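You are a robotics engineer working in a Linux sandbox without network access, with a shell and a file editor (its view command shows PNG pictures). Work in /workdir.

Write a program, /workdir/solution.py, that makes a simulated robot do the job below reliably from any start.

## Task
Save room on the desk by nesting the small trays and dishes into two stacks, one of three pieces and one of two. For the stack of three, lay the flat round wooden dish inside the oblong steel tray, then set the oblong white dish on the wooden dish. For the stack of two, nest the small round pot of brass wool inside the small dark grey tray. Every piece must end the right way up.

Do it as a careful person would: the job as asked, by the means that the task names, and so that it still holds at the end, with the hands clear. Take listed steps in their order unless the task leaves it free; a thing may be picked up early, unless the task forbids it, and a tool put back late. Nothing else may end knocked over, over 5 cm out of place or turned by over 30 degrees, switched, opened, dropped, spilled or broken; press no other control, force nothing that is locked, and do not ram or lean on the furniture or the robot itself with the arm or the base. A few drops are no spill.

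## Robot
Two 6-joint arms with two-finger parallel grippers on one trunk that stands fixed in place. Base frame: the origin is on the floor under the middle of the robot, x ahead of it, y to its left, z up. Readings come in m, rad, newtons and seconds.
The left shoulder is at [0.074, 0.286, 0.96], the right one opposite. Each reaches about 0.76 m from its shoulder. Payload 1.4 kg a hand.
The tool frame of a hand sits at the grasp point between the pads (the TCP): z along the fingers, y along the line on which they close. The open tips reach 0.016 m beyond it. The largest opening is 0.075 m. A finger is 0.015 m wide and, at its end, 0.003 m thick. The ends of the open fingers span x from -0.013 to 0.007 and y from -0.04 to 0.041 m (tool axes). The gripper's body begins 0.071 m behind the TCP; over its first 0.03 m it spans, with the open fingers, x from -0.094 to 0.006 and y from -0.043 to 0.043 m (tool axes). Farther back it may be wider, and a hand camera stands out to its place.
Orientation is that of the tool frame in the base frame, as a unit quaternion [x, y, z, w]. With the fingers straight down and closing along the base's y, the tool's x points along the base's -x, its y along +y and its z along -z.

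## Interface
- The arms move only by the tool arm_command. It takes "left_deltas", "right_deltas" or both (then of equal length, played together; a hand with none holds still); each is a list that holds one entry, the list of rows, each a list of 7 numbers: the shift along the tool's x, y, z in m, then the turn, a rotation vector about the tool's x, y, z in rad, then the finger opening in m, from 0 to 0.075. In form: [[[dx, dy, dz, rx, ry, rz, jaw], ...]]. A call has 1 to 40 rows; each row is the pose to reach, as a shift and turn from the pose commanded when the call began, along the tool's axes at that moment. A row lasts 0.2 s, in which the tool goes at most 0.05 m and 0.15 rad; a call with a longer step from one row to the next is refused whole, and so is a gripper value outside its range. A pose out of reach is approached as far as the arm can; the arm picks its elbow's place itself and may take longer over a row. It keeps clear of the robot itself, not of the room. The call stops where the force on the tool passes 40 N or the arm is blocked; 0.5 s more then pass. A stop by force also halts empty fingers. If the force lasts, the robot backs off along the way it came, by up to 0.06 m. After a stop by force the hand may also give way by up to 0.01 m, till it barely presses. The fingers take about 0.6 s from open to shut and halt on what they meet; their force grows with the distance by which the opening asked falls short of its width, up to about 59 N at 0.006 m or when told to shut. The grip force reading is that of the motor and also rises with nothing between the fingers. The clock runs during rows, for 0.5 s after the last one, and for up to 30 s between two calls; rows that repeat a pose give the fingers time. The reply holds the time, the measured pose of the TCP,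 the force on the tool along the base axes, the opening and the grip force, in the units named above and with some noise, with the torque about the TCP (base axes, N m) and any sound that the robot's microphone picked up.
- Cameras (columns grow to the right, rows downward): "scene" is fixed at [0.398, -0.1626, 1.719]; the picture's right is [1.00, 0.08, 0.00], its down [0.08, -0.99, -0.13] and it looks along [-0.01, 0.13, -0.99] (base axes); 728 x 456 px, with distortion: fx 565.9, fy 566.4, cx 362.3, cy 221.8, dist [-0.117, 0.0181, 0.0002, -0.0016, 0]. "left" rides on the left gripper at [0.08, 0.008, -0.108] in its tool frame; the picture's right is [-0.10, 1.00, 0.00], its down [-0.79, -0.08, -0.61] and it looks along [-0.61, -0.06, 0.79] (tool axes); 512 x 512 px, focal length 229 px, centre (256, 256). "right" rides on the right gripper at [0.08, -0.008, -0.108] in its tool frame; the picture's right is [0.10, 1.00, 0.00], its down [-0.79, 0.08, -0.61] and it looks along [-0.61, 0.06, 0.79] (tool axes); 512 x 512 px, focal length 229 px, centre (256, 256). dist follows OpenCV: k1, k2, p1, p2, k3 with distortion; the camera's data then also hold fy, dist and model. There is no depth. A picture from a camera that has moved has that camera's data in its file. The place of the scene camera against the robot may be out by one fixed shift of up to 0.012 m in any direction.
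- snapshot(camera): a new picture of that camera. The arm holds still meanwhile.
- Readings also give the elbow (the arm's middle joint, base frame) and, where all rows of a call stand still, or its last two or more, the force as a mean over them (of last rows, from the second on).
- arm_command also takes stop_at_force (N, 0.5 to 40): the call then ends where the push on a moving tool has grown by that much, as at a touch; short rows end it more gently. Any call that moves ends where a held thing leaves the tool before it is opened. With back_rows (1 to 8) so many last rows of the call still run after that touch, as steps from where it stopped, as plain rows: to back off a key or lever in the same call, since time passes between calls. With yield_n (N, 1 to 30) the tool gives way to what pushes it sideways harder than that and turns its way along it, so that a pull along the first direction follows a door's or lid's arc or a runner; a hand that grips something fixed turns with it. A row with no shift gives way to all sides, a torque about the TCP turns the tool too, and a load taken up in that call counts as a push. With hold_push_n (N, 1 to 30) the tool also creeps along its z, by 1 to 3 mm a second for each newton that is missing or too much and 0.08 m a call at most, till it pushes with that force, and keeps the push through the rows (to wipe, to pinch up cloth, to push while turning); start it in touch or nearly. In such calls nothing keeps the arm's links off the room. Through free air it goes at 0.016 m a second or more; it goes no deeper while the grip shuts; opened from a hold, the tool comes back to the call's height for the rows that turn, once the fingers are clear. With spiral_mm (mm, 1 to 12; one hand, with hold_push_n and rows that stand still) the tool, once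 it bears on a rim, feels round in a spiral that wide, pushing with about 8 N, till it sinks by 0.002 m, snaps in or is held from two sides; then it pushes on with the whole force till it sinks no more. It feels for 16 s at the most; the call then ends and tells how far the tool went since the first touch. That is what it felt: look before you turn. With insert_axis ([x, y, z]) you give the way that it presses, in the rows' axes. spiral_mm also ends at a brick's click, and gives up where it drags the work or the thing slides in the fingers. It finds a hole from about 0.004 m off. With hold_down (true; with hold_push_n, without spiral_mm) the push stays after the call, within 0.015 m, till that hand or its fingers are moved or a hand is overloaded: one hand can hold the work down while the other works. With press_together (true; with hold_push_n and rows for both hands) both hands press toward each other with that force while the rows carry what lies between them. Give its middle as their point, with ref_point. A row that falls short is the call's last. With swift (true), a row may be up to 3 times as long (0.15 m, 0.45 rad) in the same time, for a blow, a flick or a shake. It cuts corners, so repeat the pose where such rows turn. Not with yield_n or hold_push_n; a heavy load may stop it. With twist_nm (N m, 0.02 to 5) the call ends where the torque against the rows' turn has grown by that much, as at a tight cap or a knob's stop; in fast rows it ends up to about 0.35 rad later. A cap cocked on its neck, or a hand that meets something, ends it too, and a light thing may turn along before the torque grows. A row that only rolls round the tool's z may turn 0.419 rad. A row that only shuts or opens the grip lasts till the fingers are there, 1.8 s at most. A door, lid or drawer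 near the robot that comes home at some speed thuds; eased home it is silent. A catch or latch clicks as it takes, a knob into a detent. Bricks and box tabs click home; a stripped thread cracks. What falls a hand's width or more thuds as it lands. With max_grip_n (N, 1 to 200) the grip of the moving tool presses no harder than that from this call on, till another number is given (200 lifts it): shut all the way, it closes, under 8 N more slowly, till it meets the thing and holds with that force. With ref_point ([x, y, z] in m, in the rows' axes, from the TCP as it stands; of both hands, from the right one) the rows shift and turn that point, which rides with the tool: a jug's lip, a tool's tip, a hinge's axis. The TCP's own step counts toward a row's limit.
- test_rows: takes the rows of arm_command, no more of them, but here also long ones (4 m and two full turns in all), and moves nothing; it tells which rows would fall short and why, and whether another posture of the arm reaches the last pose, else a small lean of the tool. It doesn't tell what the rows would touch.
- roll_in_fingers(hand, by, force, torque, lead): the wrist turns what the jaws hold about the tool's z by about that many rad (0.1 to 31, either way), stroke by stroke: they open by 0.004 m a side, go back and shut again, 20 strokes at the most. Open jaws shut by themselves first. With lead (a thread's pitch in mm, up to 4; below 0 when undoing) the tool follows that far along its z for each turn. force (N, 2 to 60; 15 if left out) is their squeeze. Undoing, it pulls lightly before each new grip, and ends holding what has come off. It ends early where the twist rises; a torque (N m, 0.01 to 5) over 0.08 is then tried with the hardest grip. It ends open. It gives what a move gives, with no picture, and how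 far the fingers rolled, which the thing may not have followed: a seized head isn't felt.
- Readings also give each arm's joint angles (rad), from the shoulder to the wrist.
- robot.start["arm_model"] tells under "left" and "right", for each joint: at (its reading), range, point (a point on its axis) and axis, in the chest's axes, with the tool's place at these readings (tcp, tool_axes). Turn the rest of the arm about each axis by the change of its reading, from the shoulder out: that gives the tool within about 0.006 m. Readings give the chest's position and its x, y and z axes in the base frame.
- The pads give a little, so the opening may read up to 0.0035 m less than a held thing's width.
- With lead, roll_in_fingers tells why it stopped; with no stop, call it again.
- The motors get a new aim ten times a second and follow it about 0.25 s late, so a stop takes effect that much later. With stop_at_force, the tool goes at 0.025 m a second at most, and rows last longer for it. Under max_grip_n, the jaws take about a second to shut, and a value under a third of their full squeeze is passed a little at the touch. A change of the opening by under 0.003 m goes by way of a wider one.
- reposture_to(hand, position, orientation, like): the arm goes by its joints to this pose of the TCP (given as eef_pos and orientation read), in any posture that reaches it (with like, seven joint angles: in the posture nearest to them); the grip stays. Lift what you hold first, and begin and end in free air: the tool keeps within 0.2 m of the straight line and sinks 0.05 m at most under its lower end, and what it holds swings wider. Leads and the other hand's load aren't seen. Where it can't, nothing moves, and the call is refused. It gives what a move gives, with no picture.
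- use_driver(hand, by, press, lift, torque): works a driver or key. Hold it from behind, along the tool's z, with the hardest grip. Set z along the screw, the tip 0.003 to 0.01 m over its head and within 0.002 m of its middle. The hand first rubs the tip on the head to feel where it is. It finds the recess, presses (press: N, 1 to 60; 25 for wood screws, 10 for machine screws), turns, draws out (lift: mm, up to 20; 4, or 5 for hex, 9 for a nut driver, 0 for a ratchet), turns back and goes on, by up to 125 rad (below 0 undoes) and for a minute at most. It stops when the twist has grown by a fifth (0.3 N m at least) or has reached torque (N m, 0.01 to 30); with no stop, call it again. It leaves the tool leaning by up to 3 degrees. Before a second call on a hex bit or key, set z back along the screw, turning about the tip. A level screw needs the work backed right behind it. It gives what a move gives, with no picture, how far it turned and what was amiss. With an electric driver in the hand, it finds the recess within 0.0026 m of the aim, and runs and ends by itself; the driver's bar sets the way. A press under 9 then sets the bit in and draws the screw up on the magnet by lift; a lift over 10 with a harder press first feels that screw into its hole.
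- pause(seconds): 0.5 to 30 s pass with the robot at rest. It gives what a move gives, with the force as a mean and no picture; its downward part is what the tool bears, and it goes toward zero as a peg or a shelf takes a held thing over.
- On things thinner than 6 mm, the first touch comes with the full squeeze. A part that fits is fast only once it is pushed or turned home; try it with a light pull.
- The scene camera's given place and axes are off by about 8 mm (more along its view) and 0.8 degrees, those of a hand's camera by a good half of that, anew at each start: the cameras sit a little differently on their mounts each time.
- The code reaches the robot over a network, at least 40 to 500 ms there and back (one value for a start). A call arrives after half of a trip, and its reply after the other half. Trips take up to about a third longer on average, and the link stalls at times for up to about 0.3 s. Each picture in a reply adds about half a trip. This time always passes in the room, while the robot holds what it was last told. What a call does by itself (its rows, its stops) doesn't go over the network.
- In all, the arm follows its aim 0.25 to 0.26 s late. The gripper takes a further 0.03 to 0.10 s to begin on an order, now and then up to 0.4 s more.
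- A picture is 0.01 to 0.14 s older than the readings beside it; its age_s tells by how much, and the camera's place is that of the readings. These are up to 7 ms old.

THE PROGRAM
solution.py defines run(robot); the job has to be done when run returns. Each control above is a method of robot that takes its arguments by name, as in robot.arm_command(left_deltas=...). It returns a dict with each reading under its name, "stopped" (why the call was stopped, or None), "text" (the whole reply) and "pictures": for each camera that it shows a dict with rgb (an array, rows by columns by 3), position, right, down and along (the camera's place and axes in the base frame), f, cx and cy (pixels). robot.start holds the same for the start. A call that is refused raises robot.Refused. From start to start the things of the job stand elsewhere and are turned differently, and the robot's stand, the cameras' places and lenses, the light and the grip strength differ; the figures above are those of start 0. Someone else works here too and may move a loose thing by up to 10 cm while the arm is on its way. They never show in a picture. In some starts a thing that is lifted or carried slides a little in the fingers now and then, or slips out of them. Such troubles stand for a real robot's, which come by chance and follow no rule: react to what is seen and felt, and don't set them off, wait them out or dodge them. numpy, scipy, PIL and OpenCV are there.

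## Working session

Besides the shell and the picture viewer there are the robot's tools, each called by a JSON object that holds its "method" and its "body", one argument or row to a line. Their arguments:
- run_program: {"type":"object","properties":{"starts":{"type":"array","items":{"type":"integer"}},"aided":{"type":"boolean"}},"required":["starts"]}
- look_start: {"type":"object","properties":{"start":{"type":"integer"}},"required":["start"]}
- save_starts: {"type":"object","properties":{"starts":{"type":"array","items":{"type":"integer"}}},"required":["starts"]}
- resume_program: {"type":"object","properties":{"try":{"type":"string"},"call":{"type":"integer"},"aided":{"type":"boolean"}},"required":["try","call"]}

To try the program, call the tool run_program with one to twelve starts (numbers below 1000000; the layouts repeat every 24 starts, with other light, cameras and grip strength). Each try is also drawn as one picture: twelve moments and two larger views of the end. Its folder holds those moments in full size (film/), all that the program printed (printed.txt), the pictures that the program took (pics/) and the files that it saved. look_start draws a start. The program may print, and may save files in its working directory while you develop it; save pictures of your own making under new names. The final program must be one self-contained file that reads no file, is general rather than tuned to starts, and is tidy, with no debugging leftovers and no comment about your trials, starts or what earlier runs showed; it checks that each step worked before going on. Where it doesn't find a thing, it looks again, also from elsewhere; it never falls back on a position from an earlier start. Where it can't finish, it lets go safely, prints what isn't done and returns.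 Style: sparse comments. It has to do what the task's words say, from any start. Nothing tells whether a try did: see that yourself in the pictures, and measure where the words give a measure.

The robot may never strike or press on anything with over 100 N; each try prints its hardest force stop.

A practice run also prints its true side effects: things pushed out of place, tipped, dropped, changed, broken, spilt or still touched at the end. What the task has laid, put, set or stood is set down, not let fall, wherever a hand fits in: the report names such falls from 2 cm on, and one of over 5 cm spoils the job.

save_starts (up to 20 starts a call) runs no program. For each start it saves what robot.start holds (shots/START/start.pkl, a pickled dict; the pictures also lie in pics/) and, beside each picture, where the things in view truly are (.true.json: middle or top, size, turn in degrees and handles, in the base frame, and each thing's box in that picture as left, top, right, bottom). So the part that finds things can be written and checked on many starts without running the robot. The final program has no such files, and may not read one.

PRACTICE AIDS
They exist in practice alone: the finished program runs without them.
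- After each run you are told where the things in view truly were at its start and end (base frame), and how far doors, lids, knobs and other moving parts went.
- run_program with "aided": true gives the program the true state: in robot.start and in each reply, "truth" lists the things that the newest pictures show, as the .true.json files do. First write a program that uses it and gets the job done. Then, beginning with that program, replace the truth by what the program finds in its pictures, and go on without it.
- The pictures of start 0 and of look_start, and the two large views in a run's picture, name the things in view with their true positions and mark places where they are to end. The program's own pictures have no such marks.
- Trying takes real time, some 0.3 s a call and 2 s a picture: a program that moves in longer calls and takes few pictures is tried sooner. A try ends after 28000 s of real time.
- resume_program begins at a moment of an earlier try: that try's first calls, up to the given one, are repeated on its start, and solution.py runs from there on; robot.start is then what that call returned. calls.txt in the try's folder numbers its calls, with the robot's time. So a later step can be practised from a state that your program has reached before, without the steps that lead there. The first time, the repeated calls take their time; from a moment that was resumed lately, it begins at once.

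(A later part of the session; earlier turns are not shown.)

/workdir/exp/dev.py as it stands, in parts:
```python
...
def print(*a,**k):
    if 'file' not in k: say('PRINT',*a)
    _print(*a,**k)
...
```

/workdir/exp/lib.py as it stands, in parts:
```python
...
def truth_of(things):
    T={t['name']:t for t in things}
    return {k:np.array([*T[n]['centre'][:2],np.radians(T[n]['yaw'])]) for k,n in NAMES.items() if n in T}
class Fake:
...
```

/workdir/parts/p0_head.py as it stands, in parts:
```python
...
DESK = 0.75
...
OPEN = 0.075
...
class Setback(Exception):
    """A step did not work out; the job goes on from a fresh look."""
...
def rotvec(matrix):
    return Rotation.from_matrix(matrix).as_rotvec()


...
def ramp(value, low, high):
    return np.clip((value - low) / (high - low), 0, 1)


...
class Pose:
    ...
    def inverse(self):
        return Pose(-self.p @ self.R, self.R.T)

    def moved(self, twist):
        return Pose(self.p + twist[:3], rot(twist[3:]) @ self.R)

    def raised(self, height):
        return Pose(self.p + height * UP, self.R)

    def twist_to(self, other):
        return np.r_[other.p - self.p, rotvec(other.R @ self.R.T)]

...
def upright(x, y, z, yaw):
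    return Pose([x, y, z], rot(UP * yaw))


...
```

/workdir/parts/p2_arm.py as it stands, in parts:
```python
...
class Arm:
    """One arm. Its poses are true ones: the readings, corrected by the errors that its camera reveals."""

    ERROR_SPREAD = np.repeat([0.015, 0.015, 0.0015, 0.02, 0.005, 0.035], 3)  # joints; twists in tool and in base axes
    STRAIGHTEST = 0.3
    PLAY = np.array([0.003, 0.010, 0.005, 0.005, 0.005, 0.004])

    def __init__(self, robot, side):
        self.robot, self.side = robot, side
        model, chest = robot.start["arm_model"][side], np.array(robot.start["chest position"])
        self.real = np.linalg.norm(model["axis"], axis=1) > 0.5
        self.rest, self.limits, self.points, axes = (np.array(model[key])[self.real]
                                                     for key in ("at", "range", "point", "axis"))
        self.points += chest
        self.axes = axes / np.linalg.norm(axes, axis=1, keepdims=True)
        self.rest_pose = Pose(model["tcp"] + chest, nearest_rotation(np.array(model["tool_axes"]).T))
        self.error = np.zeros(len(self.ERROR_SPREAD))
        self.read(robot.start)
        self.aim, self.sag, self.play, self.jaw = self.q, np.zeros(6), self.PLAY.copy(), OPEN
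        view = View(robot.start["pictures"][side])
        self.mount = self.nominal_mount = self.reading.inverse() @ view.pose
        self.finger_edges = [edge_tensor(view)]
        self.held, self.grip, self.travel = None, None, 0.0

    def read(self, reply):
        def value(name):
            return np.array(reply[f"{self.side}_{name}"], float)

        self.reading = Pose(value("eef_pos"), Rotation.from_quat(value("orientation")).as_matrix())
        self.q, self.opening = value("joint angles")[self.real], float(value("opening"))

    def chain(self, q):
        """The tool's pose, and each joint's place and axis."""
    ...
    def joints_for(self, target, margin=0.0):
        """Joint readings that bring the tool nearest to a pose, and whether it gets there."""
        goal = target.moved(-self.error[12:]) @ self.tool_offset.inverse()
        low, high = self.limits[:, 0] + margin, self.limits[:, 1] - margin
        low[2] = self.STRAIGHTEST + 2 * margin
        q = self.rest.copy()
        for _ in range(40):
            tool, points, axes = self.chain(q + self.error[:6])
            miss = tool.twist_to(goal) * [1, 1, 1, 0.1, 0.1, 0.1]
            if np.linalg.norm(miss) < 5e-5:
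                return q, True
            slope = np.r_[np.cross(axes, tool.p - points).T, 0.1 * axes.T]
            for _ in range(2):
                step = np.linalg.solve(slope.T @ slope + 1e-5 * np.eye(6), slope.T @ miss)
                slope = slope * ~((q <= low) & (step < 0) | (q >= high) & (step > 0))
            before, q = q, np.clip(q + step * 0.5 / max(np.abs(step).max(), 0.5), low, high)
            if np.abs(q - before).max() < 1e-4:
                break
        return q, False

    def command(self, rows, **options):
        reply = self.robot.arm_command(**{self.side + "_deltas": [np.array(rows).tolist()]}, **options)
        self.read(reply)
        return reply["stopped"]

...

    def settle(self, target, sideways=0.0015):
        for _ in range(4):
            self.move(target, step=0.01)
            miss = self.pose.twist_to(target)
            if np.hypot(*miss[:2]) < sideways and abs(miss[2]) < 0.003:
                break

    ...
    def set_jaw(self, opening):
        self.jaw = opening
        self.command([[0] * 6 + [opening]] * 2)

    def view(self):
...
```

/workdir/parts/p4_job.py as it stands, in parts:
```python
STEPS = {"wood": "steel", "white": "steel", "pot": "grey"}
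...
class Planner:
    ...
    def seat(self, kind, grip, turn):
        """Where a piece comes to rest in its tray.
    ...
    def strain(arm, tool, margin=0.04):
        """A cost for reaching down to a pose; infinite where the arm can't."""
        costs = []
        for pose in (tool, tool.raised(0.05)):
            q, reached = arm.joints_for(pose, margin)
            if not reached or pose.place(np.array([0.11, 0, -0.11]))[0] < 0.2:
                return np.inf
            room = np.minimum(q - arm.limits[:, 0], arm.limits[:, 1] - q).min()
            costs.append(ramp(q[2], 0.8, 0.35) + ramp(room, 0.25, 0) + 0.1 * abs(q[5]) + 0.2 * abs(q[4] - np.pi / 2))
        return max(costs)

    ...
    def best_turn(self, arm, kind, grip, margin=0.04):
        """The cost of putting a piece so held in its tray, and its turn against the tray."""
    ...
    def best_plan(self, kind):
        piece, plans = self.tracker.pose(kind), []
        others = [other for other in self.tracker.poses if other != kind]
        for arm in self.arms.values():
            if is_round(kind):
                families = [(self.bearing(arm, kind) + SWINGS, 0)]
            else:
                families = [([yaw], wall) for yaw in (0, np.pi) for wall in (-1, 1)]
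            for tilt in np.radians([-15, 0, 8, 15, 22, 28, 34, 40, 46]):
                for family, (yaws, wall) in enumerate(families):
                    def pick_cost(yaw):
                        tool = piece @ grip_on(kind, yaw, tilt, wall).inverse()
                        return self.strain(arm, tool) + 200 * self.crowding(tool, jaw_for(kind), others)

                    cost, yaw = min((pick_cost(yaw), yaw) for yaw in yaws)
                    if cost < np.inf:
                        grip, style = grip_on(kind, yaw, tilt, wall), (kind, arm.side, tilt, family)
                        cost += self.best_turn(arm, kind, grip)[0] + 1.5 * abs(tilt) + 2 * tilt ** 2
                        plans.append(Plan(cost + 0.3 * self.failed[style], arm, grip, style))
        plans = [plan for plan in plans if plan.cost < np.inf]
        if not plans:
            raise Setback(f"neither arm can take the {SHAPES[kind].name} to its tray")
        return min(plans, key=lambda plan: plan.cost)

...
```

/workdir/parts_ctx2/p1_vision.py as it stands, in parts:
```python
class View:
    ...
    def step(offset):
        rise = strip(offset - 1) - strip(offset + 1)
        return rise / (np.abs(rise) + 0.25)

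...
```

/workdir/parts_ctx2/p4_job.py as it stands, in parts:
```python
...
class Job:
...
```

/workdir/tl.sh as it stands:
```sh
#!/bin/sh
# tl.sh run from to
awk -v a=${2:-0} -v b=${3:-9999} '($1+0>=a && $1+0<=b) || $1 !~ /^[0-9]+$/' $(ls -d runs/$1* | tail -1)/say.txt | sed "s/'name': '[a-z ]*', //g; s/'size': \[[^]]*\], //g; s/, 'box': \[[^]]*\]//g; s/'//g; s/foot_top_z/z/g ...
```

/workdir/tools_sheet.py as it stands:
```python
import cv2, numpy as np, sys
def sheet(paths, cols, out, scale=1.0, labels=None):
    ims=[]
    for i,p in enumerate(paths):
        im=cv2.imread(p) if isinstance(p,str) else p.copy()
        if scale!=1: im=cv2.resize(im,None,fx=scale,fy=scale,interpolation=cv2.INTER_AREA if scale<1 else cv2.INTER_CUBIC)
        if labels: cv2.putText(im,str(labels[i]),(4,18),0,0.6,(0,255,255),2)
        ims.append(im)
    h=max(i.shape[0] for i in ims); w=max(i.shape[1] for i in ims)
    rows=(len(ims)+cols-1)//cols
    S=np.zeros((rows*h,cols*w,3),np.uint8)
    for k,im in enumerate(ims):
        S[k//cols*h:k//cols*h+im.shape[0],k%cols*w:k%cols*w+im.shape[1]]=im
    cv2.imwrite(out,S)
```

```bash
cd /workdir && cp -r parts parts_ctx3 && cat exp/lib.py exp/pl.py exp/jt.py exp/t7.py; ls runs; W=170 ./tl.sh 014_start3
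```

```text
import sys,json,pickle,glob,time,os; sys.path.insert(0,'.')
from tools_sheet import sheet
for f in sorted(glob.glob('parts/p*.py')): exec(compile(open(f).read(),f,'exec'))
np.set_printoptions(precision=3,suppress=True,linewidth=200)
NAMES={'wood':'small wooden dish','steel':'steel rod tray','white':'weighing dish','pot':'brass wool tip cleaner','grey':'small grey tray'}
def truth_of(things):
    T={t['name']:t for t in things}
    return {k:np.array([*T[n]['centre'][:2],np.radians(T[n]['yaw'])]) for k,n in NAMES.items() if n in T}
class Fake:
    def __init__(s,start): s.start=start
exec(open('exp/lib.py').read())
for n in range(24):
    st=pickle.load(open(f'shots/{n}/start.pkl','rb')); T={}
    for f in glob.glob(f'shots/{n}/pics/*.true.json'): T.update(truth_of(json.load(open(f))['things']))
    job=Job(Fake(st)); job.tracker.poses={k:upright(t[0],t[1],DESK,t[2]) for k,t in T.items()}; out=[]; t0=time.time()
    for kind,tray,h in STEPS:
        if kind not in T or tray not in T: out.append('?'); continue
        P=job.plans(kind,tray,h)
        if not P: out.append(kind+' NONE'); continue
        c,p=P[0]; out.append('%s %s c%.1f t%.0f n%d'%(kind,p.arm.side[0],c,np.degrees(np.arcsin(-p.grip.R[0,2])),len(P)))
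    print(n,' | '.join(out),'%.1fs'%(time.time()-t0),flush=True)
exec(open('exp/lib.py').read())
def joints(run):
    D=pickle.load(open(glob.glob('runs/'+run+'/rec.pkl')[0],'rb')); rb=Fake(D['start'])
    arms={s:Arm(rb,s) for s in('left','right')}; cmd={s:a.chain(a.q)[0] for s,a in arms.items()}; out=[]
    for n,(name,kw,r) in enumerate(D['calls'],1):
        if name!='arm_command': continue
        s='left' if 'left_deltas' in kw else 'right'; a=arms[s]; rows=np.array(kw[s+'_deltas'][0]); row=rows[-1]
        before=a.q; c0=cmd[s]; cmd[s]=cmd[s]@Pose(row[:3],rot(row[3:6])); a.read(r)
        aim=a.joints_for(cmd[s]@a.tool_offset)[0]
        out.append(dict(n=n,side=s,before=before,aim=aim,q=a.q,rows=len(rows),t=r['t'],z=a.reading.p[2],F=r[s+'_force'],jaw=a.opening,extra={k:v for k,v in r.items() if 'short' in k or 'fell' in k}))
    return out
if __name__=='__main__':
    for m in joints(sys.argv[1]):
        if int(sys.argv[2])<=m['n']<=int(sys.argv[3]): print(m['n'],m['side'][0],m['rows'],'moved',((m['q']-m['before'])*1e3).round().astype(int),'aim-q',((m['aim']-m['q'])*1e3).round().astype(int),m['q'].round(2),m['extra'] or '')
src=open('exp/jt.py').read().split("if __name__")[0]; exec(src)
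for run in ('014_start0','014_start3','014_start6','014_start13'):
    M=joints(run); log=open('runs/'+run+'/say.txt').read().split('\n'); contact={int(l[:3]) for l in log if 'contact' in l or ' jaw ' in l}
    for side in ('right','left'):
        R=[m for m in M if m['side']==side and m['n'] not in contact and min(m['q'][2],m['before'][2])>0.75]
        out=[]
        for j in (1,2,3):
            S=[m for m in R if abs(m['q'][j]-m['before'][j])>0.012]
            sg=np.array([np.sign(m['q'][j]-m['before'][j]) for m in S]); e=np.array([m['aim'][j]-m['q'][j] for m in S])*1e3; x=np.array([m['q'][1] for m in S])-0.7
            A=np.c_[np.ones_like(x),x,sg,sg*x]; c=np.linalg.lstsq(A,e,rcond=None)[0]
            c0=np.linalg.lstsq(A[:,[0,2]],e,rcond=None)[0]
            out.append('q%d n%d %s rms %.1f (const %.1f)'%(j+1,len(S),c.round(0),np.std(e-A@c),np.std(e-A[:,[0,2]]@c0)))
        print(run[4:],side[0],' | '.join(out))
003_start0
004_start1
004_start16
004_start2
004_start22
004_start4
004_start6
005_start0
006_start0
006_start1
007_start0
008_start3
009_start3
010_start3
011_start3
012_start3
013_start3
014_start0
014_start13
014_start3
014_start6
015_start13
  1   move l to (300.0,420.0,250.0) err (-5.6,-0.6,1.9) (0.5,-0.2,0.3) F [-2.7, -1.3, -1.8] open 75.1 
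  2   move r to (300.0,-450.0,230.0) err (-0.2,1.6,0.2) (0.4,0.1,-0.1) F [-2.2, 0.3, -0.7] open 75.2 
  3 look s pot q0.80 z0.0 l0.0 e(3.8,7.4,0.0) T0|white q1.00 z0.0 l0.0 e(2.1,6.8,0.0)0.3 T0|steel q0.87 z-0.0 l0.0 e(2.8,7.9,-0.0)0.3 T0|grey q0.98 z0.0 l0.0 e(4.3,8.4,0.
  4 look s wood q0.70 z-0.0 l0.0 e(6.3,6.4,0.5) T0|pot|white|steel|grey
  4 PLAN wood right tilt 22 family 0 cost 0.87
  5   move r to (501.1,-227.0,159.6) err (0.3,-2.0,-1.0) (-0.0,-0.3,-0.2) F [-5.4, -2.0, -1.0] open 75.2 
  6 look r wood q0.77 z0.0 l0.0 e(3.1,5.9,0.5) T0|grey
  7   move r to (510.9,-225.3,92.2) err (0.5,0.5,-2.0) (-0.2,0.3,-0.1) F [1.1, -0.6, 2.1] open 75.2 
  8 look r wood q0.78 z0.0 l0.0 e(3.1,5.8,0.5) T0|grey
  9   move r to (519.2,-224.0,48.8) err (-2.3,0.6,1.4) (0.1,0.1,-0.1) F [3.7, 1.4, 1.7] open 75.2 
 10 look r wood q0.75 z0.0 l0.0 e(7.4,-0.0,-0.5) T0|grey
 11   move r to (497.4,-226.7,146.3) err (-0.5,-1.4,-1.9) (-0.2,0.1,-0.0) F [5.8, 1.4, -1.0] open 75.2 
 12 look r wood q0.83 z0.0 l0.0 e(2.4,5.1,0.5) T0|grey
 12 PLAN wood right tilt 15 family 0 cost 0.72
 13   move r to (449.9,-175.7,162.5) err (0.2,0.2,0.1) (-0.1,-0.1,0.1) F [-0.3, -0.3, -1.2] open 75.2 
 14 look r wood q0.63 z0.1 l0.0 e(1.9,6.1,0.6) T0|pot|grey
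 15   move r to (458.1,-172.0,93.7) err (0.4,-0.4,-0.6) (0.1,-0.1,0.1) F [0.4, 0.3, 1.1] open 75.2 
 16 look r wood q0.77 z0.1 l0.0 e(1.8,6.1,0.6) T0|pot|grey
 17   move r to (463.5,-170.2,49.5) err (1.1,-0.8,0.9) (-0.0,-0.2,-0.2) F [-1.8, -1.4, 1.4] open 75.2 
 18 look r wood q0.70 z0.2 l0.0 e(1.8,6.0,0.7) T0|pot|grey
 19   move r to (465.4,-169.7,34.8) err (0.2,-0.9,0.1) (-0.1,-0.1,-0.0) F [0.4, -0.6, 1.7] open 75.2 
 20   move r to (467.9,-168.9,15.2) err (-1.8,-1.2,1.8) (-0.3,0.4,-0.1) F [-4.7, -2.2, 3.5] open 75.1 contact
 21   move r to (467.9,-168.9,13.4) err (-1.8,-1.4,3.5) (-0.3,0.4,-0.1) F [-2.5, -1.8, 4.8] open 75.1 contact
 22   move r to (467.9,-168.9,11.7) err (-1.8,-1.2,5.2) (-0.3,0.4,-0.1) F [-2.5, -1.3, 5.4] open 75.1 contact
 23 look r wood q0.77 z0.1 l0.0 e(1.9,5.9,0.6) T0|pot|grey
 24   jaw r 0.0 -> 55.8 59.0 F [-3.2, -1.6, 4.4] z 16.8
 25   move r to (467.3,-169.9,49.7) err (0.7,-0.3,-0.0) (-0.0,0.1,0.1) F [-0.4, -0.5, -2.4] open 55.8 
 26 look r wood q0.74 z31.9 l0.2 e(2.7,5.8,-0.6) T0 grip(-0.1,0.1,17.9)|pot|grey
 27   move r to (414.7,95.1,50.3) err (-1.1,-2.6,1.3) (-0.2,0.2,-0.3) F [-10.3, -11.3, -0.7] open 55.8 
 28 look r wood q0.88 z31.4 l1.2 e(2.7,7.5,-1.1) T0 grip(-1.3,0.2,19.2)|steel q0.84 z0.0 l0.0 e(0.9,5.6,0.0)0.2 T0
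 29   move r to (413.9,92.7,49.2) err (-1.5,-1.6,-3.7) (-0.3,0.5,0.1) F [5.3, 6.0, -1.7] open 55.8 
 30 look r wood q0.76 z25.8 l0.7 e(3.0,8.5,-0.7) T0 grip(-1.5,0.3,19.5)|steel q0.78 z0.0 l0.0 e(0.9,5.7,0.0)0.1 T0
 31   move r to (413.8,92.5,42.5) err (-1.0,-0.4,0.9) (-0.3,0.0,0.1) F [4.6, 6.2, -1.2] open 55.8 
 32 look r wood q0.76 z25.0 l0.1 e(3.0,7.7,-1.5) T0 grip(-1.5,0.3,19.6)|steel q0.78 z0.0 l0.0 e(0.9,5.7,0.0)0.1 T0
 33   move r to (413.9,92.6,21.5) err (-2.2,-0.3,-1.0) (-0.2,0.2,0.0) F [1.0, 0.1, 3.2] open 55.8 contact
 34 look r wood q0.69 z3.2 l0.3 e(2.5,7.5,-1.3) T0 grip(-1.7,0.1,19.2)|steel q0.85 z0.0 l0.0 e(0.9,5.7,0.0)0.1 T0
 34 SEATED wood (0.2,1.8,3.2) (0.2,-0.2)  true (-0.0,-4.2,4.5) tilt 0
 35   jaw r 63.8 -> 63.7 0.0 F [-4.6, -4.9, 1.9] z 21.5
 36   move r to (412.4,92.0,56.5) err (1.5,1.1,-1.0) (0.2,-0.2,0.0) F [0.2, 2.4, -1.9] open 63.7 
 37   move r to (409.8,88.1,104.6) err (-1.7,0.4,2.8) (-0.1,-0.2,0.1) F [-5.3, -5.4, -2.6] open 74.7 
 38   move r to (408.1,88.4,107.4) err (0.5,1.5,4.2) (0.5,-0.2,0.0) F [3.9, 2.6, 1.2] open 74.7 
 39 look r wood q0.87 z3.1 l0.7 e(2.0,8.0,-0.4) T0|steel q0.89 z0.0 l0.0 e(0.3,6.0,0.0)0.1 T0
 40   move r to (370.8,121.7,107.7) err (-0.5,4.3,-1.6) (-0.1,0.1,0.5) F [-3.2, -4.2, -0.6] open 74.7 
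 41 look r wood q0.80 z3.9 l1.3 e(2.0,7.8,0.4) T0|steel q0.89 z0.0 l0.0 e(0.4,6.2,0.0)0.1 T0
 41 SEATED wood (0.1,3.5,3.9) (-1.3,-0.1)  true (0.0,-5.7,3.5) tilt 0
 42   move r to (300.0,-450.0,230.0) err (-7.0,0.3,8.3) (-0.7,-0.5,-0.5) F [-3.2, 3.1, -1.4] open 74.7 
 43 look s wood q0.73 z4.3 l1.6 e(1.9,7.7,0.8) T0|pot q0.90 z-0.0 l0.0 e(2.3,6.9,-0.0) T0|white q1.00 z0.0 l0.0 e(0.8,6.2,0.0)0.2 T0|steel q0.88 z-0.0 l0.0 e(0.6,6.5,-0.0
 44 look s wood q0.72 z4.4 l1.8 e(1.9,7.8,0.9) T0|pot|white|steel|grey
 44 PLAN white left tilt 0 family 3 cost 0.03
 45   move l to (290.1,44.9,172.5) err (-3.1,-4.0,-1.6) (-0.4,0.3,0.2) F [-0.4, 1.0, 0.0] open 75.1 
 46 look l wood q0.75 z4.6 l1.9 e(3.4,8.8,1.1) T0|pot|white q0.94 z0.0 l0.0 e(2.4,7.9,0.0)0.1 T0|steel
 47   move l to (291.6,46.4,102.5) err (0.0,-2.5,3.8) (-0.3,-0.0,-0.2) F [-1.2, -0.4, 1.2] open 75.1 
 48 look l wood q0.87 z4.8 l1.9 e(3.5,8.6,1.3) T0|white q0.97 z0.0 l0.0 e(2.5,7.9,0.0)0.1 T0|steel
 49   move l to (291.7,46.4,57.5) err (-0.5,0.2,-0.6) (-0.2,0.2,0.1) F [-0.1, -0.7, 1.7] open 30.0 
 50 look l wood q0.75 z4.9 l2.0 e(3.4,8.6,1.4) T0|white q0.93 z0.0 l0.0 e(2.5,8.0,0.0)0.1 T0|steel
 51   move l to (291.7,46.4,42.5) err (1.0,-0.3,-0.1) (-0.2,-0.4,-0.0) F [-0.5, -0.4, 1.8] open 30.0 
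 52   move l to (291.7,46.4,22.5) err (1.3,-0.9,-0.2) (0.1,0.0,0.1) F [-0.7, -0.1, 2.3] open 30.0 contact
 53 look l wood q0.67 z5.0 l2.2 e(3.4,8.6,1.5) T0|white q0.93 z0.0 l0.0 e(2.5,8.0,0.0)0.2 T0
 54   jaw l 0.0 -> 1.7 58.9 F [-1.0, 0.1, 2.5] z 22.4
 55   move l to (293.5,46.5,55.5) err (-0.9,1.2,-5.8) (0.6,0.5,-0.2) F [0.5, -0.8, -1.8] open 1.7 
 56 look l wood q0.80 z5.0 l2.2 e(3.4,8.6,1.5) T0|white q0.98 z27.0 l0.5 e(2.1,7.8,1.0)0.4 T1 grip(1.3,33.2,22.5)|steel
 57   move l to (442.9,115.7,62.2) err (0.2,3.4,0.1) (0.5,0.2,0.1) F [-5.2, 3.4, -0.5] open 1.7 
 58 look l wood q0.70 z5.3 l2.3 e(5.4,7.6,1.8) T0|white q0.94 z40.6 l5.9 e(5.6,7.3,-1.4)-0.3 T6 grip(1.3,33.6,22.9)|steel q0.90 z-0.0 l0.0 e(4.4,6.9,-0.0)-0.2 T0
 58 SEATED wood (-0.1,4.6,5.3) (-2.1,1.1)  true (0.0,-5.7,3.5) tilt 0
 59   move l to (402.1,72.3,60.3) err (2.4,-0.3,-3.3) (-0.1,0.2,-0.2) F [6.7, -4.5, -1.2] open 1.7 
 60 look l white q0.94 z34.7 l5.5 e(4.7,7.6,-0.4)-0.4 T6 grip(1.3,33.3,22.6)|steel q0.75 z-0.0 l0.0 e(4.4,6.8,-0.0)-0.1 T0
 61   move l to (402.3,72.5,53.1) err (-1.1,0.5,-0.5) (0.0,0.2,-0.1) F [3.7, -2.3, -0.2] open 1.7 
 62 look l white q0.95 z30.5 l5.9 e(5.1,7.3,-0.6)-0.2 T6 grip(1.4,33.3,22.5)|steel q0.77 z-0.0 l0.0 e(4.5,6.8,-0.0)-0.1 T0
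 63   move l to (402.3,72.4,42.7) err (-0.7,1.4,-1.7) (0.2,0.4,-0.0) F [-2.0, 1.9, 0.4] open 1.7 contact
 64 look l white q0.92 z18.6 l5.6 e(4.4,7.7,-0.4)-0.3 T6 grip(1.3,33.3,22.6)|steel q0.58 z-0.0 l0.0 e(4.5,6.8,-0.0)-0.1 T0
 65   move l to (402.3,72.5,35.9) err (-0.2,-0.8,0.8) (0.0,-0.1,-0.1) F [0.3, 0.0, 2.6] open 1.7 contact
 66 look l white q0.91 z14.8 l6.0 e(4.5,7.0,-0.2)-0.2 T6 grip(1.2,33.3,22.5)|steel q0.87 z-0.0 l0.0 e(4.5,6.8,-0.0)-0.1 T0
 66 SEATED white (-6.3,-0.2,14.8) (-6.0,-0.1) yaw -0.1 true (5.7,0.0,15.0) tilt 6
 67   jaw l 9.7 -> 9.9 0.1 F [-3.5, 3.1, 1.4] z 36.6
 68   move l to (402.2,72.5,71.6) err (-0.8,1.0,-1.5) (0.0,0.1,-0.0) F [-1.4, 0.1, -3.2] open 9.9 
 69   move l to (399.7,75.1,120.0) err (-0.6,-0.1,-0.5) (-0.2,-0.2,-0.1) F [0.1, 0.9, -1.5] open 75.2 
 70   move l to (399.1,75.0,119.5) err (0.3,0.2,0.1) (0.2,-0.1,0.0) F [4.2, -3.5, 0.7] open 75.2 
 71 look l white q0.99 z15.0 l5.3 e(6.6,8.7,1.0)-0.2 T6|steel q0.98 z-0.0 l0.0 e(6.5,7.5,-0.0)-1.2 T0
 72   move l to (434.9,109.9,119.7) err (0.0,0.4,2.1) (0.1,0.1,0.2) F [-5.3, 2.9, -0.6] open 75.2 
 73 look l white q0.98 z14.6 l5.1 e(6.7,8.6,0.5)-0.2 T6|steel q0.97 z-0.0 l0.0 e(6.5,7.4,-0.0)-1.1 T0
 73 SEATED white (-5.6,-0.9,14.6) (-5.1,0.8) yaw -0.1 true (5.7,-0.1,14.0) tilt 6
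 74   move l to (300.0,420.0,250.0) err (-2.6,-1.0,-2.0) (0.1,-0.0,0.5) F [-0.8, -1.7, -0.5] open 75.2 
 75 look s pot q0.85 z-0.0 l0.0 e(4.6,7.5,-0.0) T0|white q0.97 z13.1 l5.1 e(6.3,8.2,-0.9)-0.3 T6|steel MISSING|grey q0.99 z-0.0 l0.0 e(4.7,7.0,-0.0)-0.2 T0
 75 PLAN pot right tilt 22 family 0 cost 1.09
 76   move r to (375.2,-150.4,169.6) err (-7.9,-1.5,-3.4) (-0.3,1.2,0.1) F [-4.1, -1.8, -1.5] open 74.7 
 77 look r pot q0.88 z-0.0 l0.0 e(4.7,7.5,-0.0) T0|white q0.98 z13.3 l5.5 e(6.4,8.2,-0.7)-0.2 T6|grey
 78   move r to (387.1,-144.8,102.1) err (3.5,0.1,-1.1) (-0.2,-0.0,-0.0) F [-0.5, 0.8, 1.6] open 74.7 
 79 look r pot q0.90 z-0.0 l0.0 e(4.7,7.5,-0.0) T0|white q0.96 z13.3 l5.6 e(6.4,8.2,-0.7)-0.2 T6
 80   move r to (394.7,-141.2,58.8) err (1.1,0.6,0.2) (-0.2,-0.1,-0.0) F [0.4, 0.9, 1.6] open 74.7 
 81 look r pot q0.85 z-0.0 l0.0 e(4.7,7.5,-0.0) T0|white q0.91 z13.3 l5.7 e(6.4,8.1,-0.7)-0.2 T6
 82   move r to (397.2,-140.0,44.3) err (-1.6,-0.9,-1.5) (-0.3,-0.1,-0.0) F [-0.7, 0.4, 1.7] open 74.7 
 83   move r to (400.6,-138.4,25.0) err (-2.6,-1.5,-1.6) (-0.2,0.4,0.0) F [-4.2, -1.8, 1.1] open 74.7 contact
 84 look r pot q0.68 z-0.0 l0.0 e(4.7,7.5,-0.0) T0
 85   jaw r 0.0 -> 54.1 58.6 F [-1.5, -0.8, 0.1] z 23.6
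 86   move r to (400.4,-138.8,56.6) err (-4.7,-2.8,-8.8) (-0.5,1.2,-0.0) F [-2.5, -0.3, -3.4] open 54.1 
 87 look r pot q0.82 z25.3 l1.4 e(4.7,7.3,1.3) T1 grip(3.6,1.0,22.8)
 88   move r to (595.1,-126.9,55.5) err (-2.5,0.3,0.6) (-0.2,-0.0,0.2) F [-7.3, -1.5, -1.2] open 54.1 
 89 look r pot q0.83 z34.0 l0.4 e(2.5,6.6,2.0) T1 grip(3.8,0.9,22.7)|grey q0.94 z-0.1 l0.0 e(4.8,7.0,-0.1)-0.3 T0
 90   move r to (595.2,-126.9,47.5) err (2.3,-0.4,2.6) (0.5,-0.8,-0.1) F [-2.9, -0.6, 0.7] open 54.1 
 91 look r pot q0.78 z27.6 l0.5 e(2.4,6.2,1.6) T1 grip(4.0,0.5,22.9)|grey q0.91 z-0.1 l0.0 e(4.8,7.0,-0.1)-0.3 T0
 92   move r to (595.1,-126.7,40.7) err (-5.6,-2.2,-11.2) (-0.4,1.1,0.2) F [2.8, 1.4, 1.4] open 54.1 
 93   move r to (595.1,-126.7,40.7) err (-1.3,-0.1,-4.5) (-0.1,0.4,-0.1) F [7.6, 3.5, -1.8] open 54.1 
 94   move r to (595.1,-126.7,40.7) err (-0.2,-0.4,-0.5) (-0.0,0.0,-0.2) F [7.6, 2.6, -1.5] open 54.1 
 95 look r pot q0.89 z17.0 l0.1 e(1.9,6.1,2.0) T1 grip(4.1,0.6,22.7)|grey q0.80 z-0.1 l0.0 e(4.8,7.0,-0.1)-0.3 T0
 96   move r to (595.3,-126.8,25.6) err (0.6,-0.5,2.8) (0.1,-0.6,0.1) F [0.7, 0.0, 0.4] open 54.1 contact
 97   move r to (595.3,-126.8,22.9) err (0.7,-0.9,5.1) (0.1,-0.5,0.1) F [-6.6, -1.2, 1.6] open 54.1 contact
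 98   move r to (595.3,-126.8,21.6) err (1.2,-0.1,6.5) (0.1,-0.5,0.1) F [-7.8, -2.1, 1.4] open 54.1 contact
 99 look r pot q0.85 z6.6 l0.5 e(1.1,6.6,1.6) T1 grip(4.0,0.5,22.7)|grey q0.84 z-0.1 l0.0 e(3.8,6.0,-0.1)-0.3 T0
 99 SEATED pot (-1.3,-0.7,6.6) (0.5,0.2)  true (3.5,2.2,5.0) tilt 1
100   jaw r 62.1 -> 62.0 0.0 F [-0.4, -0.5, 0.5] z 29.6
101   move r to (596.4,-126.7,64.6) err (-0.2,-1.6,0.7) (0.1,-0.2,-0.1) F [0.0, 1.1, -2.4] open 62.0 
102   move r to (586.7,-130.9,113.3) err (3.0,0.4,-1.3) (0.0,-0.1,0.0) F [0.6, -0.3, -2.4] open 74.6 
103   move r to (589.8,-130.6,112.0) err (1.5,0.6,4.1) (0.2,-0.3,0.0) F [1.3, 1.0, -0.5] open 74.6 
104 look r pot q0.92 z6.3 l0.6 e(1.8,6.4,2.3) T0|grey q0.95 z-0.1 l0.0 e(3.7,6.1,-0.1)-0.3 T0
105   move r to (574.7,-82.9,111.4) err (0.5,1.1,3.7) (0.0,-0.0,0.5) F [5.9, 2.1, 2.0] open 74.6 
106 look r pot q0.87 z5.7 l0.5 e(2.1,6.6,1.7) T0|grey q0.96 z-0.1 l0.0 e(3.5,5.9,-0.1)-0.3 T0
106 SEATED pot (-2.0,-1.7,5.7) (-0.1,0.5)  true (3.5,2.2,4.0) tilt 0
107   move r to (300.0,-450.0,230.0) err (-0.2,-1.2,7.3) (-0.4,-0.8,-0.2) F [-0.6, 1.9, -1.1] open 74.6 
108 look s pot q1.00 z4.7 l0.8 e(2.9,6.7,0.7) T0|white q0.99 z13.2 l5.7 e(5.8,7.9,-0.8)-0.3 T6|steel MISSING|grey q0.92 z-0.1 l0.0 e(3.4,6.0,-0.1)-0.3 T0
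108 PRINT Both stacks are done.
```

```bash
cd /workdir && python - <<'E'
import re
s=open('parts/p2_arm.py').read()
old=s[s.index('    def command(self, rows'):s.index('    def settle(')]
new='''    def command(self, steps):
        rows = [[*step.p, *rotvec(step.R), self.jaw] for step in steps + steps[-1:]]
        reply = self.robot.arm_command(**{self.side + "_deltas": [np.array(rows).tolist()]})
        self.read(reply)
        if reply["stopped"]:
            self.aim = self.q
            raise Setback(f"the {self.side} arm was stopped ({reply['stopped']})")

    def pace(self, twist, step):
        """The share of a move done at each row; near a straight elbow the hand follows only slow rows."""
        grid, pose = np.linspace(0, 1, 9), self.pose
        elbow = np.array([self.joints_for(pose.moved(twist * share))[0][2] for share in grid])
        even = max(np.linalg.norm(twist[:3]) / step, np.linalg.norm(twist[3:]) / 0.1, 0.1) * grid[1]
        rows = np.r_[0, np.cumsum(np.maximum(even, np.abs(np.diff(1 / np.sin(elbow / 2))) / 0.15))]
        return np.interp(np.linspace(0, rows[-1], int(rows[-1]) + 2), rows, grid)

    def move(self, target, step=0.03, free=True):
        """Go straight to a pose, aiming past it by the joints' sag and play; in free air, learn these."""
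        goal = self.joints_for(target)[0]
        way = np.clip((goal - self.q) / 0.004, -1, 1)
        before, after = (np.outer(way ** 0, [1, q[1] - 0.7, 0, 0]) + np.outer(way, [0, 0, 1, q[1] - 0.7])
                         for q in (self.q, goal))
        first, aim = self.q + (self.slack * before).sum(1), goal + (self.slack * after).sum(1)
        start, _, axes = self.chain(first)
        twist = start.twist_to(self.chain(aim)[0])
        turn = np.linalg.norm(twist[3:])
        if turn > 1.5 and twist[5] * ((aim - first) @ axes)[2] < 0:
            twist[3:] *= 1 - 2 * np.pi / turn  # the wrist has to go the long way round
        path = [self.chain(self.aim)[0]] + [start.moved(twist * share) for share in self.pace(twist, step)]
        self.travel += np.linalg.norm(twist[:3]) + 0.2 * turn
        for i in range(0, len(path) - 1, 28):
            self.command([path[i].inverse() @ pose for pose in path[i + 1:i + 29]])
        self.aim = aim
        if np.linalg.norm(self.chain(goal)[0].p - self.chain(self.q)[0].p) > 0.03:
            self.aim = self.q
        elif free:
            self.slack += (goal - self.q)[:, None] * after * [0.35, 0.2, 0.2, 0.1]

'''
s=s.replace(old,new)
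s=s.replace('''        self.jaw = opening
        self.command([[0] * 6 + [opening]] * 2)
''','''        self.jaw = opening
        self.command([upright(0, 0, 0, 0)])
''')
s=s.replace('''    STRAIGHTEST = 0.3
    PLAY = np.array([0.003, 0.010, 0.005, 0.005, 0.005, 0.004])
''','''    STRAIGHTEST = 0.45
    # Each joint's sag and its play against the motion, each with its growth as the upper arm leans out.
    SLACK = np.array([[0, 0, 3, 0], [0, -15, 11, 12], [-2, 12, 5, 5], [0, -4, 5, 0], [0, 0, 5, 0], [0, 0, 4, 0]]) / 1000
''')
s=s.replace("self.aim, self.sag, self.play, self.jaw = self.q, np.zeros(6), self.PLAY.copy(), OPEN","self.aim, self.slack, self.jaw = self.q, self.SLACK.copy(), OPEN")
s=s.replace("low[2] = self.STRAIGHTEST + 2 * margin","low[2] = self.STRAIGHTEST + 2 * margin")
open('parts/p2_arm.py','w').write(s)
s=open('parts/p4_job.py').read()
s=s.replace("costs.append(ramp(q[2], 0.8, 0.35) +","costs.append(1.5 * ramp(q[2], 0.95, 0.5) ** 2 +")
s=s.replace("np.radians([-15, 0, 8, 15, 22, 28, 34, 40, 46])","np.radians([-15, 0, 8, 15, 22, 28, 34, 38, 42, 46, 50])")
open('parts/p4_job.py','w').write(s)
E
cat > exp/pl.py <<'E'
exec(open('exp/lib.py').read())
for n in (map(int,sys.argv[1:]) if len(sys.argv)>1 else range(24)):
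    st=pickle.load(open(f'shots/{n}/start.pkl','rb')); T={}
    for f in glob.glob(f'shots/{n}/pics/*.true.json'): T.update(truth_of(json.load(open(f))['things']))
    job=Job(Fake(st)); job.tracker.poses={k:upright(t[0],t[1],DESK,t[2]) for k,t in T.items()}; out=[]; t0=time.time()
    for kind,tray in STEPS.items():
        if kind not in T or tray not in T: out.append('?'); continue
        try: p=job.planner.best_plan(kind)
        except Setback: out.append(kind+' NONE'); continue
        c,turn=job.planner.best_turn(p.arm,kind,p.grip); seat=job.planner.seat(kind,p.grip,turn)
        a=job.tracker.pose(kind)@p.grip.inverse(); b=seat@p.grip.inverse()
        out.append('%s %s c%.1f t%.0f e%.2f,%.2f d%.2f,%.2f'%(kind[:2],p.arm.side[0],p.cost,np.degrees(p.style[2]),p.arm.joints_for(a.raised(.05))[0][2],p.arm.joints_for(b.raised(.05))[0][2],*[np.linalg.norm((x.p-p.arm.points[0])[:2]) for x in (a,b)]))
        job.tracker.poses[kind]=seat
    print(n,' | '.join(out),'%.1fs'%(time.time()-t0),flush=True)
E
python exp/pl.py
```

```text
Traceback (most recent call last):
  File "/workdir/exp/pl.py", line 5, in <module>
    job=Job(Fake(st)); job.tracker.poses={k:upright(t[0],t[1],DESK,t[2]) for k,t in T.items()}; out=[]; t0=time.time()
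  File "parts/p5_job.py", line 8, in __init__
    self.troubles = (Setback, robot.Refused)
                              ^^^^^^^^^^^^^
AttributeError: 'Fake' object has no attribute 'Refused'
```

```bash
cd /workdir && sed -i 's/    def __init__(s,start): s.start=start/    Refused=KeyboardInterrupt\n    def __init__(s,start): s.start=start/' exp/lib.py && python exp/pl.py
```

```text
0 wo r c1.8 t34 e0.94,1.23 d0.60,0.56 | wh l c0.3 t0 e1.35,1.46 d0.44,0.42 | po r c1.4 t28 e1.93,0.85 d0.42,0.56 3.0s
1 wo r c1.4 t28 e1.83,0.93 d0.44,0.57 | wh l c0.7 t-15 e1.83,1.00 d0.27,0.45 | po r c1.4 t28 e2.20,1.05 d0.36,0.56 2.7s
2 wo r c1.1 t22 e1.23,1.00 d0.51,0.54 | wh l c0.2 t0 e1.35,1.46 d0.41,0.42 | po r c1.1 t22 e1.74,0.92 d0.43,0.54 3.3s
3 wo r c0.8 t15 e1.34,0.78 d0.47,0.53 | wh l c0.0 t0 e1.70,1.45 d0.35,0.41 | po r c1.1 t22 e2.06,0.76 d0.37,0.56 2.9s
4 wo r c1.9 t34 e0.76,1.07 d0.61,0.58 | wh l c0.7 t15 e1.75,1.01 d0.38,0.53 | po r c1.3 t28 e1.81,0.86 d0.45,0.57 3.3s
5 wo r c1.2 t28 e1.41,0.89 d0.52,0.57 | wh l c0.1 t0 e2.04,1.37 d0.29,0.42 | po r c1.2 t28 e1.69,0.96 d0.47,0.57 3.3s
6 wo r c2.2 t38 e1.43,0.75 d0.55,0.63 | wh l c0.7 t15 e1.77,0.99 d0.39,0.53 | po r c3.0 t50 e1.92,0.85 d0.52,0.67 2.4s
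7 wo r c1.0 t22 e0.98,0.83 d0.54,0.55 | wh l c0.3 t0 e2.06,0.79 d0.30,0.48 | po r c1.6 t34 e1.91,0.98 d0.45,0.59 2.6s
8 wo r c0.9 t22 e0.97,1.29 d0.54,0.50 | wh l c0.0 t0 e1.86,1.49 d0.32,0.40 | po r c0.8 t15 e1.89,0.98 d0.37,0.51 2.9s
9 wo r c1.2 t28 e1.34,0.89 d0.52,0.57 | wh l c0.2 t0 e1.73,0.97 d0.38,0.47 | po r c1.6 t34 e1.75,0.91 d0.48,0.60 3.2s
10 wo r c1.0 t22 e1.05,1.15 d0.53,0.50 | wh l c0.3 t0 e2.09,1.43 d0.30,0.43 | po r c1.6 t34 e1.76,1.01 d0.48,0.59 3.4s
11 wo r c1.2 t28 e1.25,1.01 d0.54,0.56 | wh l c0.1 t0 e1.97,1.24 d0.29,0.44 | po r c1.2 t28 e1.49,0.93 d0.50,0.57 3.2s
12 wo r c1.9 t34 e1.71,0.97 d0.49,0.59 | wh l c0.1 t0 e1.98,1.29 d0.29,0.44 | po r c0.9 t22 e1.94,1.01 d0.39,0.54 2.5s
13 wo r c1.2 t22 e1.31,0.87 d0.50,0.55 | wh r c1.4 t22 e1.10,0.97 d0.46,0.56 | po r c1.7 t34 e1.71,0.84 d0.49,0.60 2.6s
14 wo r c1.3 t28 e0.95,0.85 d0.57,0.58 | wh l c0.1 t0 e1.34,0.88 d0.40,0.48 | po r c1.6 t28 e1.81,0.82 d0.45,0.58 3.9s
15 wo r c1.3 t28 e1.37,0.94 d0.52,0.57 | wh l c0.8 t15 e2.13,1.09 d0.30,0.52 | po r c2.0 t38 e2.14,0.81 d0.42,0.62 3.1s
16 wo r c3.0 t46 e1.30,0.83 d0.60,0.65 | wh l c0.2 t0 e1.54,1.05 d0.38,0.47 | po r c1.4 t28 e1.15,0.97 d0.55,0.57 2.7s
17 wo r c1.7 t28 e1.77,0.78 d0.45,0.58 | wh l c0.2 t0 e1.66,1.31 d0.37,0.44 | po r c0.8 t15 e1.65,0.80 d0.42,0.52 2.8s
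18 wo r c1.6 t34 e1.50,1.01 d0.53,0.59 | wh l c0.3 t8 e2.17,0.88 d0.28,0.51 | po r c2.1 t34 e2.04,0.76 d0.43,0.61 2.3s
19 wo r c1.2 t28 e0.98,1.03 d0.57,0.56 | wh l c0.8 t15 e1.97,0.79 d0.36,0.55 | po r c1.9 t38 e1.97,0.93 d0.46,0.61 2.8s
20 wo r c1.3 t28 e1.32,0.82 d0.53,0.58 | wh l c0.2 t0 e1.43,0.99 d0.43,0.47 | po r c1.7 t34 e1.82,0.83 d0.47,0.60 2.6s
21 wo r c0.9 t22 e1.15,0.85 d0.52,0.55 | wh l c0.3 t8 e2.04,1.00 d0.31,0.50 | po r c1.4 t28 e1.66,0.77 d0.47,0.58 2.4s
22 wo r c0.9 t22 e1.59,0.85 d0.46,0.55 | wh l c0.2 t0 e2.54,1.21 d0.20,0.44 | po r c1.0 t22 e1.73,0.95 d0.43,0.53 2.9s
23 wo r c2.0 t34 e0.93,0.84 d0.60,0.60 | wh l c0.2 t0 e1.66,0.97 d0.36,0.48 | po r c1.4 t28 e1.69,0.78 d0.47,0.58 3.3s
```

```bash
cd /workdir && W=150 ./tl.sh 014_start6 76 135 | grep -v move; echo; W=150 ./tl.sh 014_start13 80 200 | grep -v move | head -50
```

```text
 76 look l white MISSING|steel MISSING
 78 look l white MISSING|steel MISSING
 78 SEATED white (-6.4,-0.2,14.5) (5.5,0.6) yaw 0.0 true (5.7,-0.0,15.0) tilt 6
 80 look s pot q0.83 z0.0 l0.0 e(-1.7,-2.7,0.0) T0|white q0.99 z14.3 l5.6 e(-2.1,-2.8,-0.7)-0.1 T6|steel MISSING|grey q1.00 z-0.0 l0.0 e(-2.5,-3.3,-0.
 80 PLAN pot right tilt 46 family 0 cost 2.60
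 82 look r pot q0.93 z-0.0 l0.0 e(-1.7,-2.5,-0.0) T0|white q0.99 z14.2 l5.4 e(-2.1,-2.6,-0.9)-0.1 T6|grey
 84 look r pot q0.95 z-0.0 l0.0 e(-1.7,-2.5,-0.0) T0|white q0.97 z14.2 l5.4 e(-2.1,-2.6,-0.8)-0.1 T6|grey
 86 look r pot q0.77 z-0.0 l0.0 e(-1.7,-2.5,-0.0) T0
 89 look r pot MISSING
 89 PRINT Setback: the brass wool pot is not in sight.
 93 look s pot q0.90 z-0.0 l0.0 e(-1.7,-2.6,-0.0) T0|white q0.96 z14.2 l5.4 e(-2.1,-2.6,-0.9)-0.1 T6|steel MISSING|grey q1.00 z-0.0 l0.0 e(-2.6,-3.3,-
 93 PLAN pot right tilt 46 family 0 cost 2.83
 95 look r pot q0.95 z-0.0 l0.0 e(-1.7,-2.6,-0.0) T0|white q0.98 z14.1 l5.4 e(-2.1,-2.6,-0.9)-0.1 T6|grey
 97 look r pot q0.98 z-0.0 l0.0 e(-1.7,-2.6,-0.0) T0|white q0.98 z14.2 l5.4 e(-2.1,-2.6,-0.8)-0.1 T6|grey
 99 look r pot q0.76 z-0.0 l0.0 e(-1.7,-2.6,-0.0) T0
102 look r pot MISSING
102 PRINT Setback: the brass wool pot is not in sight.
106 look s pot q0.88 z-0.0 l0.0 e(-1.8,-2.6,-0.0) T0|white q0.96 z14.2 l5.4 e(-2.1,-2.7,-0.9)-0.1 T6|steel MISSING|grey q1.00 z-0.0 l0.0 e(-2.6,-3.3,-
106 PLAN pot right tilt 46 family 0 cost 3.13
108 look r pot q0.92 z-0.0 l0.0 e(-1.8,-2.6,-0.0) T0|white q0.97 z14.2 l5.4 e(-2.1,-2.7,-0.9)-0.1 T6|grey
110 look r pot q0.97 z-0.0 l0.0 e(-1.8,-2.6,-0.0) T0|white q0.94 z14.2 l5.4 e(-2.1,-2.7,-0.9)-0.1 T6|grey
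112 look r pot q0.75 z-0.0 l0.0 e(-1.8,-2.6,-0.0) T0
115 look r pot MISSING
115 PRINT Setback: the brass wool pot is not in sight.
119 look s pot q0.93 z-0.0 l0.0 e(-1.8,-2.6,-0.0) T0|white q0.96 z14.1 l5.5 e(-2.1,-2.7,-0.9)-0.1 T6|steel MISSING|grey q1.00 z-0.0 l0.0 e(-2.7,-3.3,-
119 PLAN pot right tilt 53 family 0 cost 3.21
121 look r pot q0.97 z-0.0 l0.0 e(-1.9,-2.6,-0.0) T0|white q0.93 z14.1 l5.5 e(-2.1,-2.7,-0.9)-0.2 T6|grey
123 look r pot q0.97 z-0.0 l0.0 e(-1.9,-2.6,-0.0) T0
125 look r pot q0.69 z-0.0 l0.0 e(-0.7,-1.5,-0.0) T0
130 look r pot MISSING
130 PRINT Setback: the brass wool pot is not in sight.
134 look s pot q0.83 z0.0 l0.0 e(-1.9,-2.6,0.0) T0|white q0.95 z14.1 l5.5 e(-2.1,-2.7,-0.9)-0.2 T6|steel MISSING|grey q1.00 z-0.0 l0.0 e(-2.8,-3.4,-0.
134 PLAN pot right tilt 46 family 0 cost 3.43

 81 look r pot q0.93 z0.0 l0.0 e(4.7,1.5,0.0) T0|white q0.92 z14.6 l5.6 e(4.3,1.9,0.5)0.1 T6|grey
 83 look r pot q0.87 z0.1 l0.0 e(4.7,1.6,0.1) T0|white q0.90 z14.2 l5.7 e(4.3,1.9,0.2)0.1 T6|grey
 85 look r pot q0.73 z0.1 l0.0 e(4.7,1.6,0.1) T0|grey
 88 look r pot q0.65 z0.1 l0.0 e(4.7,1.6,0.1) T0
 89   jaw r 0.0 -> 53.8 59.3 F [-0.6, -2.2, 0.7] z 25.3
 91 look r pot q0.74 z33.9 l1.1 e(4.8,-0.0,1.9) T1 grip(9.1,-0.3,22.6)
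 91 PRINT Setback: the grey tray is out of reach with this grip.
 95   jaw r 61.8 -> 62.1 0.0 F [-2.2, -1.2, 2.1] z 25.3
 99 look s pot q0.98 z2.0 l1.7 e(3.7,1.0,2.0) T0|white q0.97 z14.0 l5.7 e(4.6,1.7,0.0)0.1 T6|steel MISSING|grey q0.98 z-0.0 l0.0 e(4.8,1.2,-0.0)0.2 T0
 99 PLAN pot right tilt 40 family 0 cost 2.03
101 look r pot q0.93 z1.5 l0.9 e(3.7,1.1,1.5) T0|white q0.90 z14.0 l5.8 e(4.6,1.8,-0.0)0.2 T6|grey
103 look r pot q0.88 z1.2 l0.8 e(3.8,1.1,1.2) T0|white q0.95 z13.9 l5.7 e(4.6,1.8,-0.1)0.1 T6|grey
105 look r pot q0.75 z1.1 l0.8 e(3.9,1.1,1.1) T0
108 look r pot q0.69 z1.0 l0.8 e(3.9,1.1,1.0) T0
109   jaw r 0.0 -> 53.7 59.1 F [-1.2, -1.4, 1.3] z 25.7
111 look r pot MISSING
111 PRINT Setback: the brass wool pot does not sit in the fingers as it should.
115   jaw r 61.7 -> 62.1 0.0 F [-1.3, -0.8, 2.2] z 25.7
119 look s pot q1.00 z1.7 l1.9 e(4.3,0.6,1.7) T0|white q0.98 z13.9 l5.7 e(4.6,1.7,-0.1)0.1 T6|steel MISSING|grey q0.95 z-0.0 l0.0 e(4.9,1.1,-0.0)0.2 T
119 PLAN pot right tilt 34 family 0 cost 2.31
121 look r pot q0.95 z1.9 l1.0 e(4.2,0.4,1.9) T0|white q0.90 z14.0 l5.8 e(4.6,1.8,-0.1)0.2 T6|grey
123 look r pot q0.92 z1.7 l0.9 e(4.2,0.5,1.7) T0|white q0.85 z13.9 l5.8 e(4.6,1.8,-0.1)0.2 T6|grey
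125 look r pot q0.78 z1.3 l0.9 e(4.5,0.6,1.3) T0|grey
130 look r pot q0.77 z1.2 l0.9 e(4.5,0.6,1.2) T0
131   jaw r 0.0 -> 53.6 58.5 F [-2.0, -1.1, 0.0] z 25.5
133 look r pot q0.85 z39.0 l1.4 e(4.1,-1.4,3.0) T0 grip(6.1,-1.0,23.9)
135 look r pot q0.88 z13.7 l2.8 e(-13.4,-9.2,-21.4) T0 grip(6.2,0.2,23.9)|grey MISSING
136 look s white q0.95 z13.9 l5.7 e(4.6,1.8,-0.2)0.1 T6|grey MISSING
136 PRINT Setback: the grey tray is not in sight.
140   jaw r 61.6 -> 61.7 0.1 F [-4.1, -3.0, 1.4] z 26.3
144 look s pot q1.00 z3.4 l2.0 e(3.4,0.7,3.4) T0|white q0.99 z13.8 l5.7 e(4.6,1.8,-0.2)0.1 T6|steel MISSING|grey q0.96 z0.0 l0.0 e(4.2,1.7,0.0)0.4 T0
144 PLAN pot right tilt 40 family 0 cost 2.33
146 look r pot q0.95 z1.9 l0.9 e(3.8,0.8,1.9) T0|white q0.91 z13.8 l5.8 e(4.6,1.9,-0.2)0.1 T6|grey
148 look r pot q0.97 z1.4 l0.7 e(4.0,0.8,1.4) T0|white q0.95 z13.8 l5.7 e(4.5,1.9,-0.3)0.1 T6|grey
150 look r pot q0.72 z1.1 l0.6 e(4.2,0.9,1.1) T0|grey
153 look r pot q0.61 z1.0 l0.7 e(4.2,1.0,1.0) T0
154   jaw r 0.0 -> 53.6 58.9 F [-3.9, -1.7, 1.0] z 25.1
156 look r pot q0.78 z37.9 l1.7 e(3.4,0.5,2.9) T0 grip(9.6,-0.2,22.3)
158 look r pot MISSING|grey q0.93 z0.0 l0.0 e(4.2,1.3,0.0)0.2 T0
158 PRINT Setback: the brass wool pot does not sit in the fingers as it should.
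163   jaw r 61.6 -> 61.6 0.1 F [-0.6, -0.3, 1.1] z 26.1
167 look s pot q1.00 z3.0 l1.8 e(2.8,0.5,3.0) T0|white q0.99 z13.7 l5.7 e(4.4,1.9,-0.3)0.1 T6|steel MISSING|grey q0.95 z0.0 l0.0 e(3.9,1.3,0.0)0.2 T0
167 PLAN pot right tilt 46 family 0 cost 2.51
169 look r pot q0.90 z1.7 l0.7 e(3.1,0.6,1.7) T0|white q0.89 z13.7 l5.8 e(4.4,2.0,-0.3)0.1 T6|grey
171 look r pot q0.91 z0.9 l0.6 e(3.4,0.8,0.9) T0|grey
173 look r pot q0.75 z0.9 l0.6 e(3.5,0.8,0.9) T0
177 look r pot MISSING
177 PRINT Setback: the brass wool pot is not in sight.
181 look s pot q1.00 z0.9 l0.6 e(3.5,0.7,0.9) T0|white q0.98 z13.7 l5.8 e(4.4,2.0,-0.4)0.1 T6|steel MISSING|grey q0.99 z0.0 l0.0 e(3.8,1.2,0.0)0.2 T0
181 PLAN pot right tilt 34 family 0 cost 2.63
```

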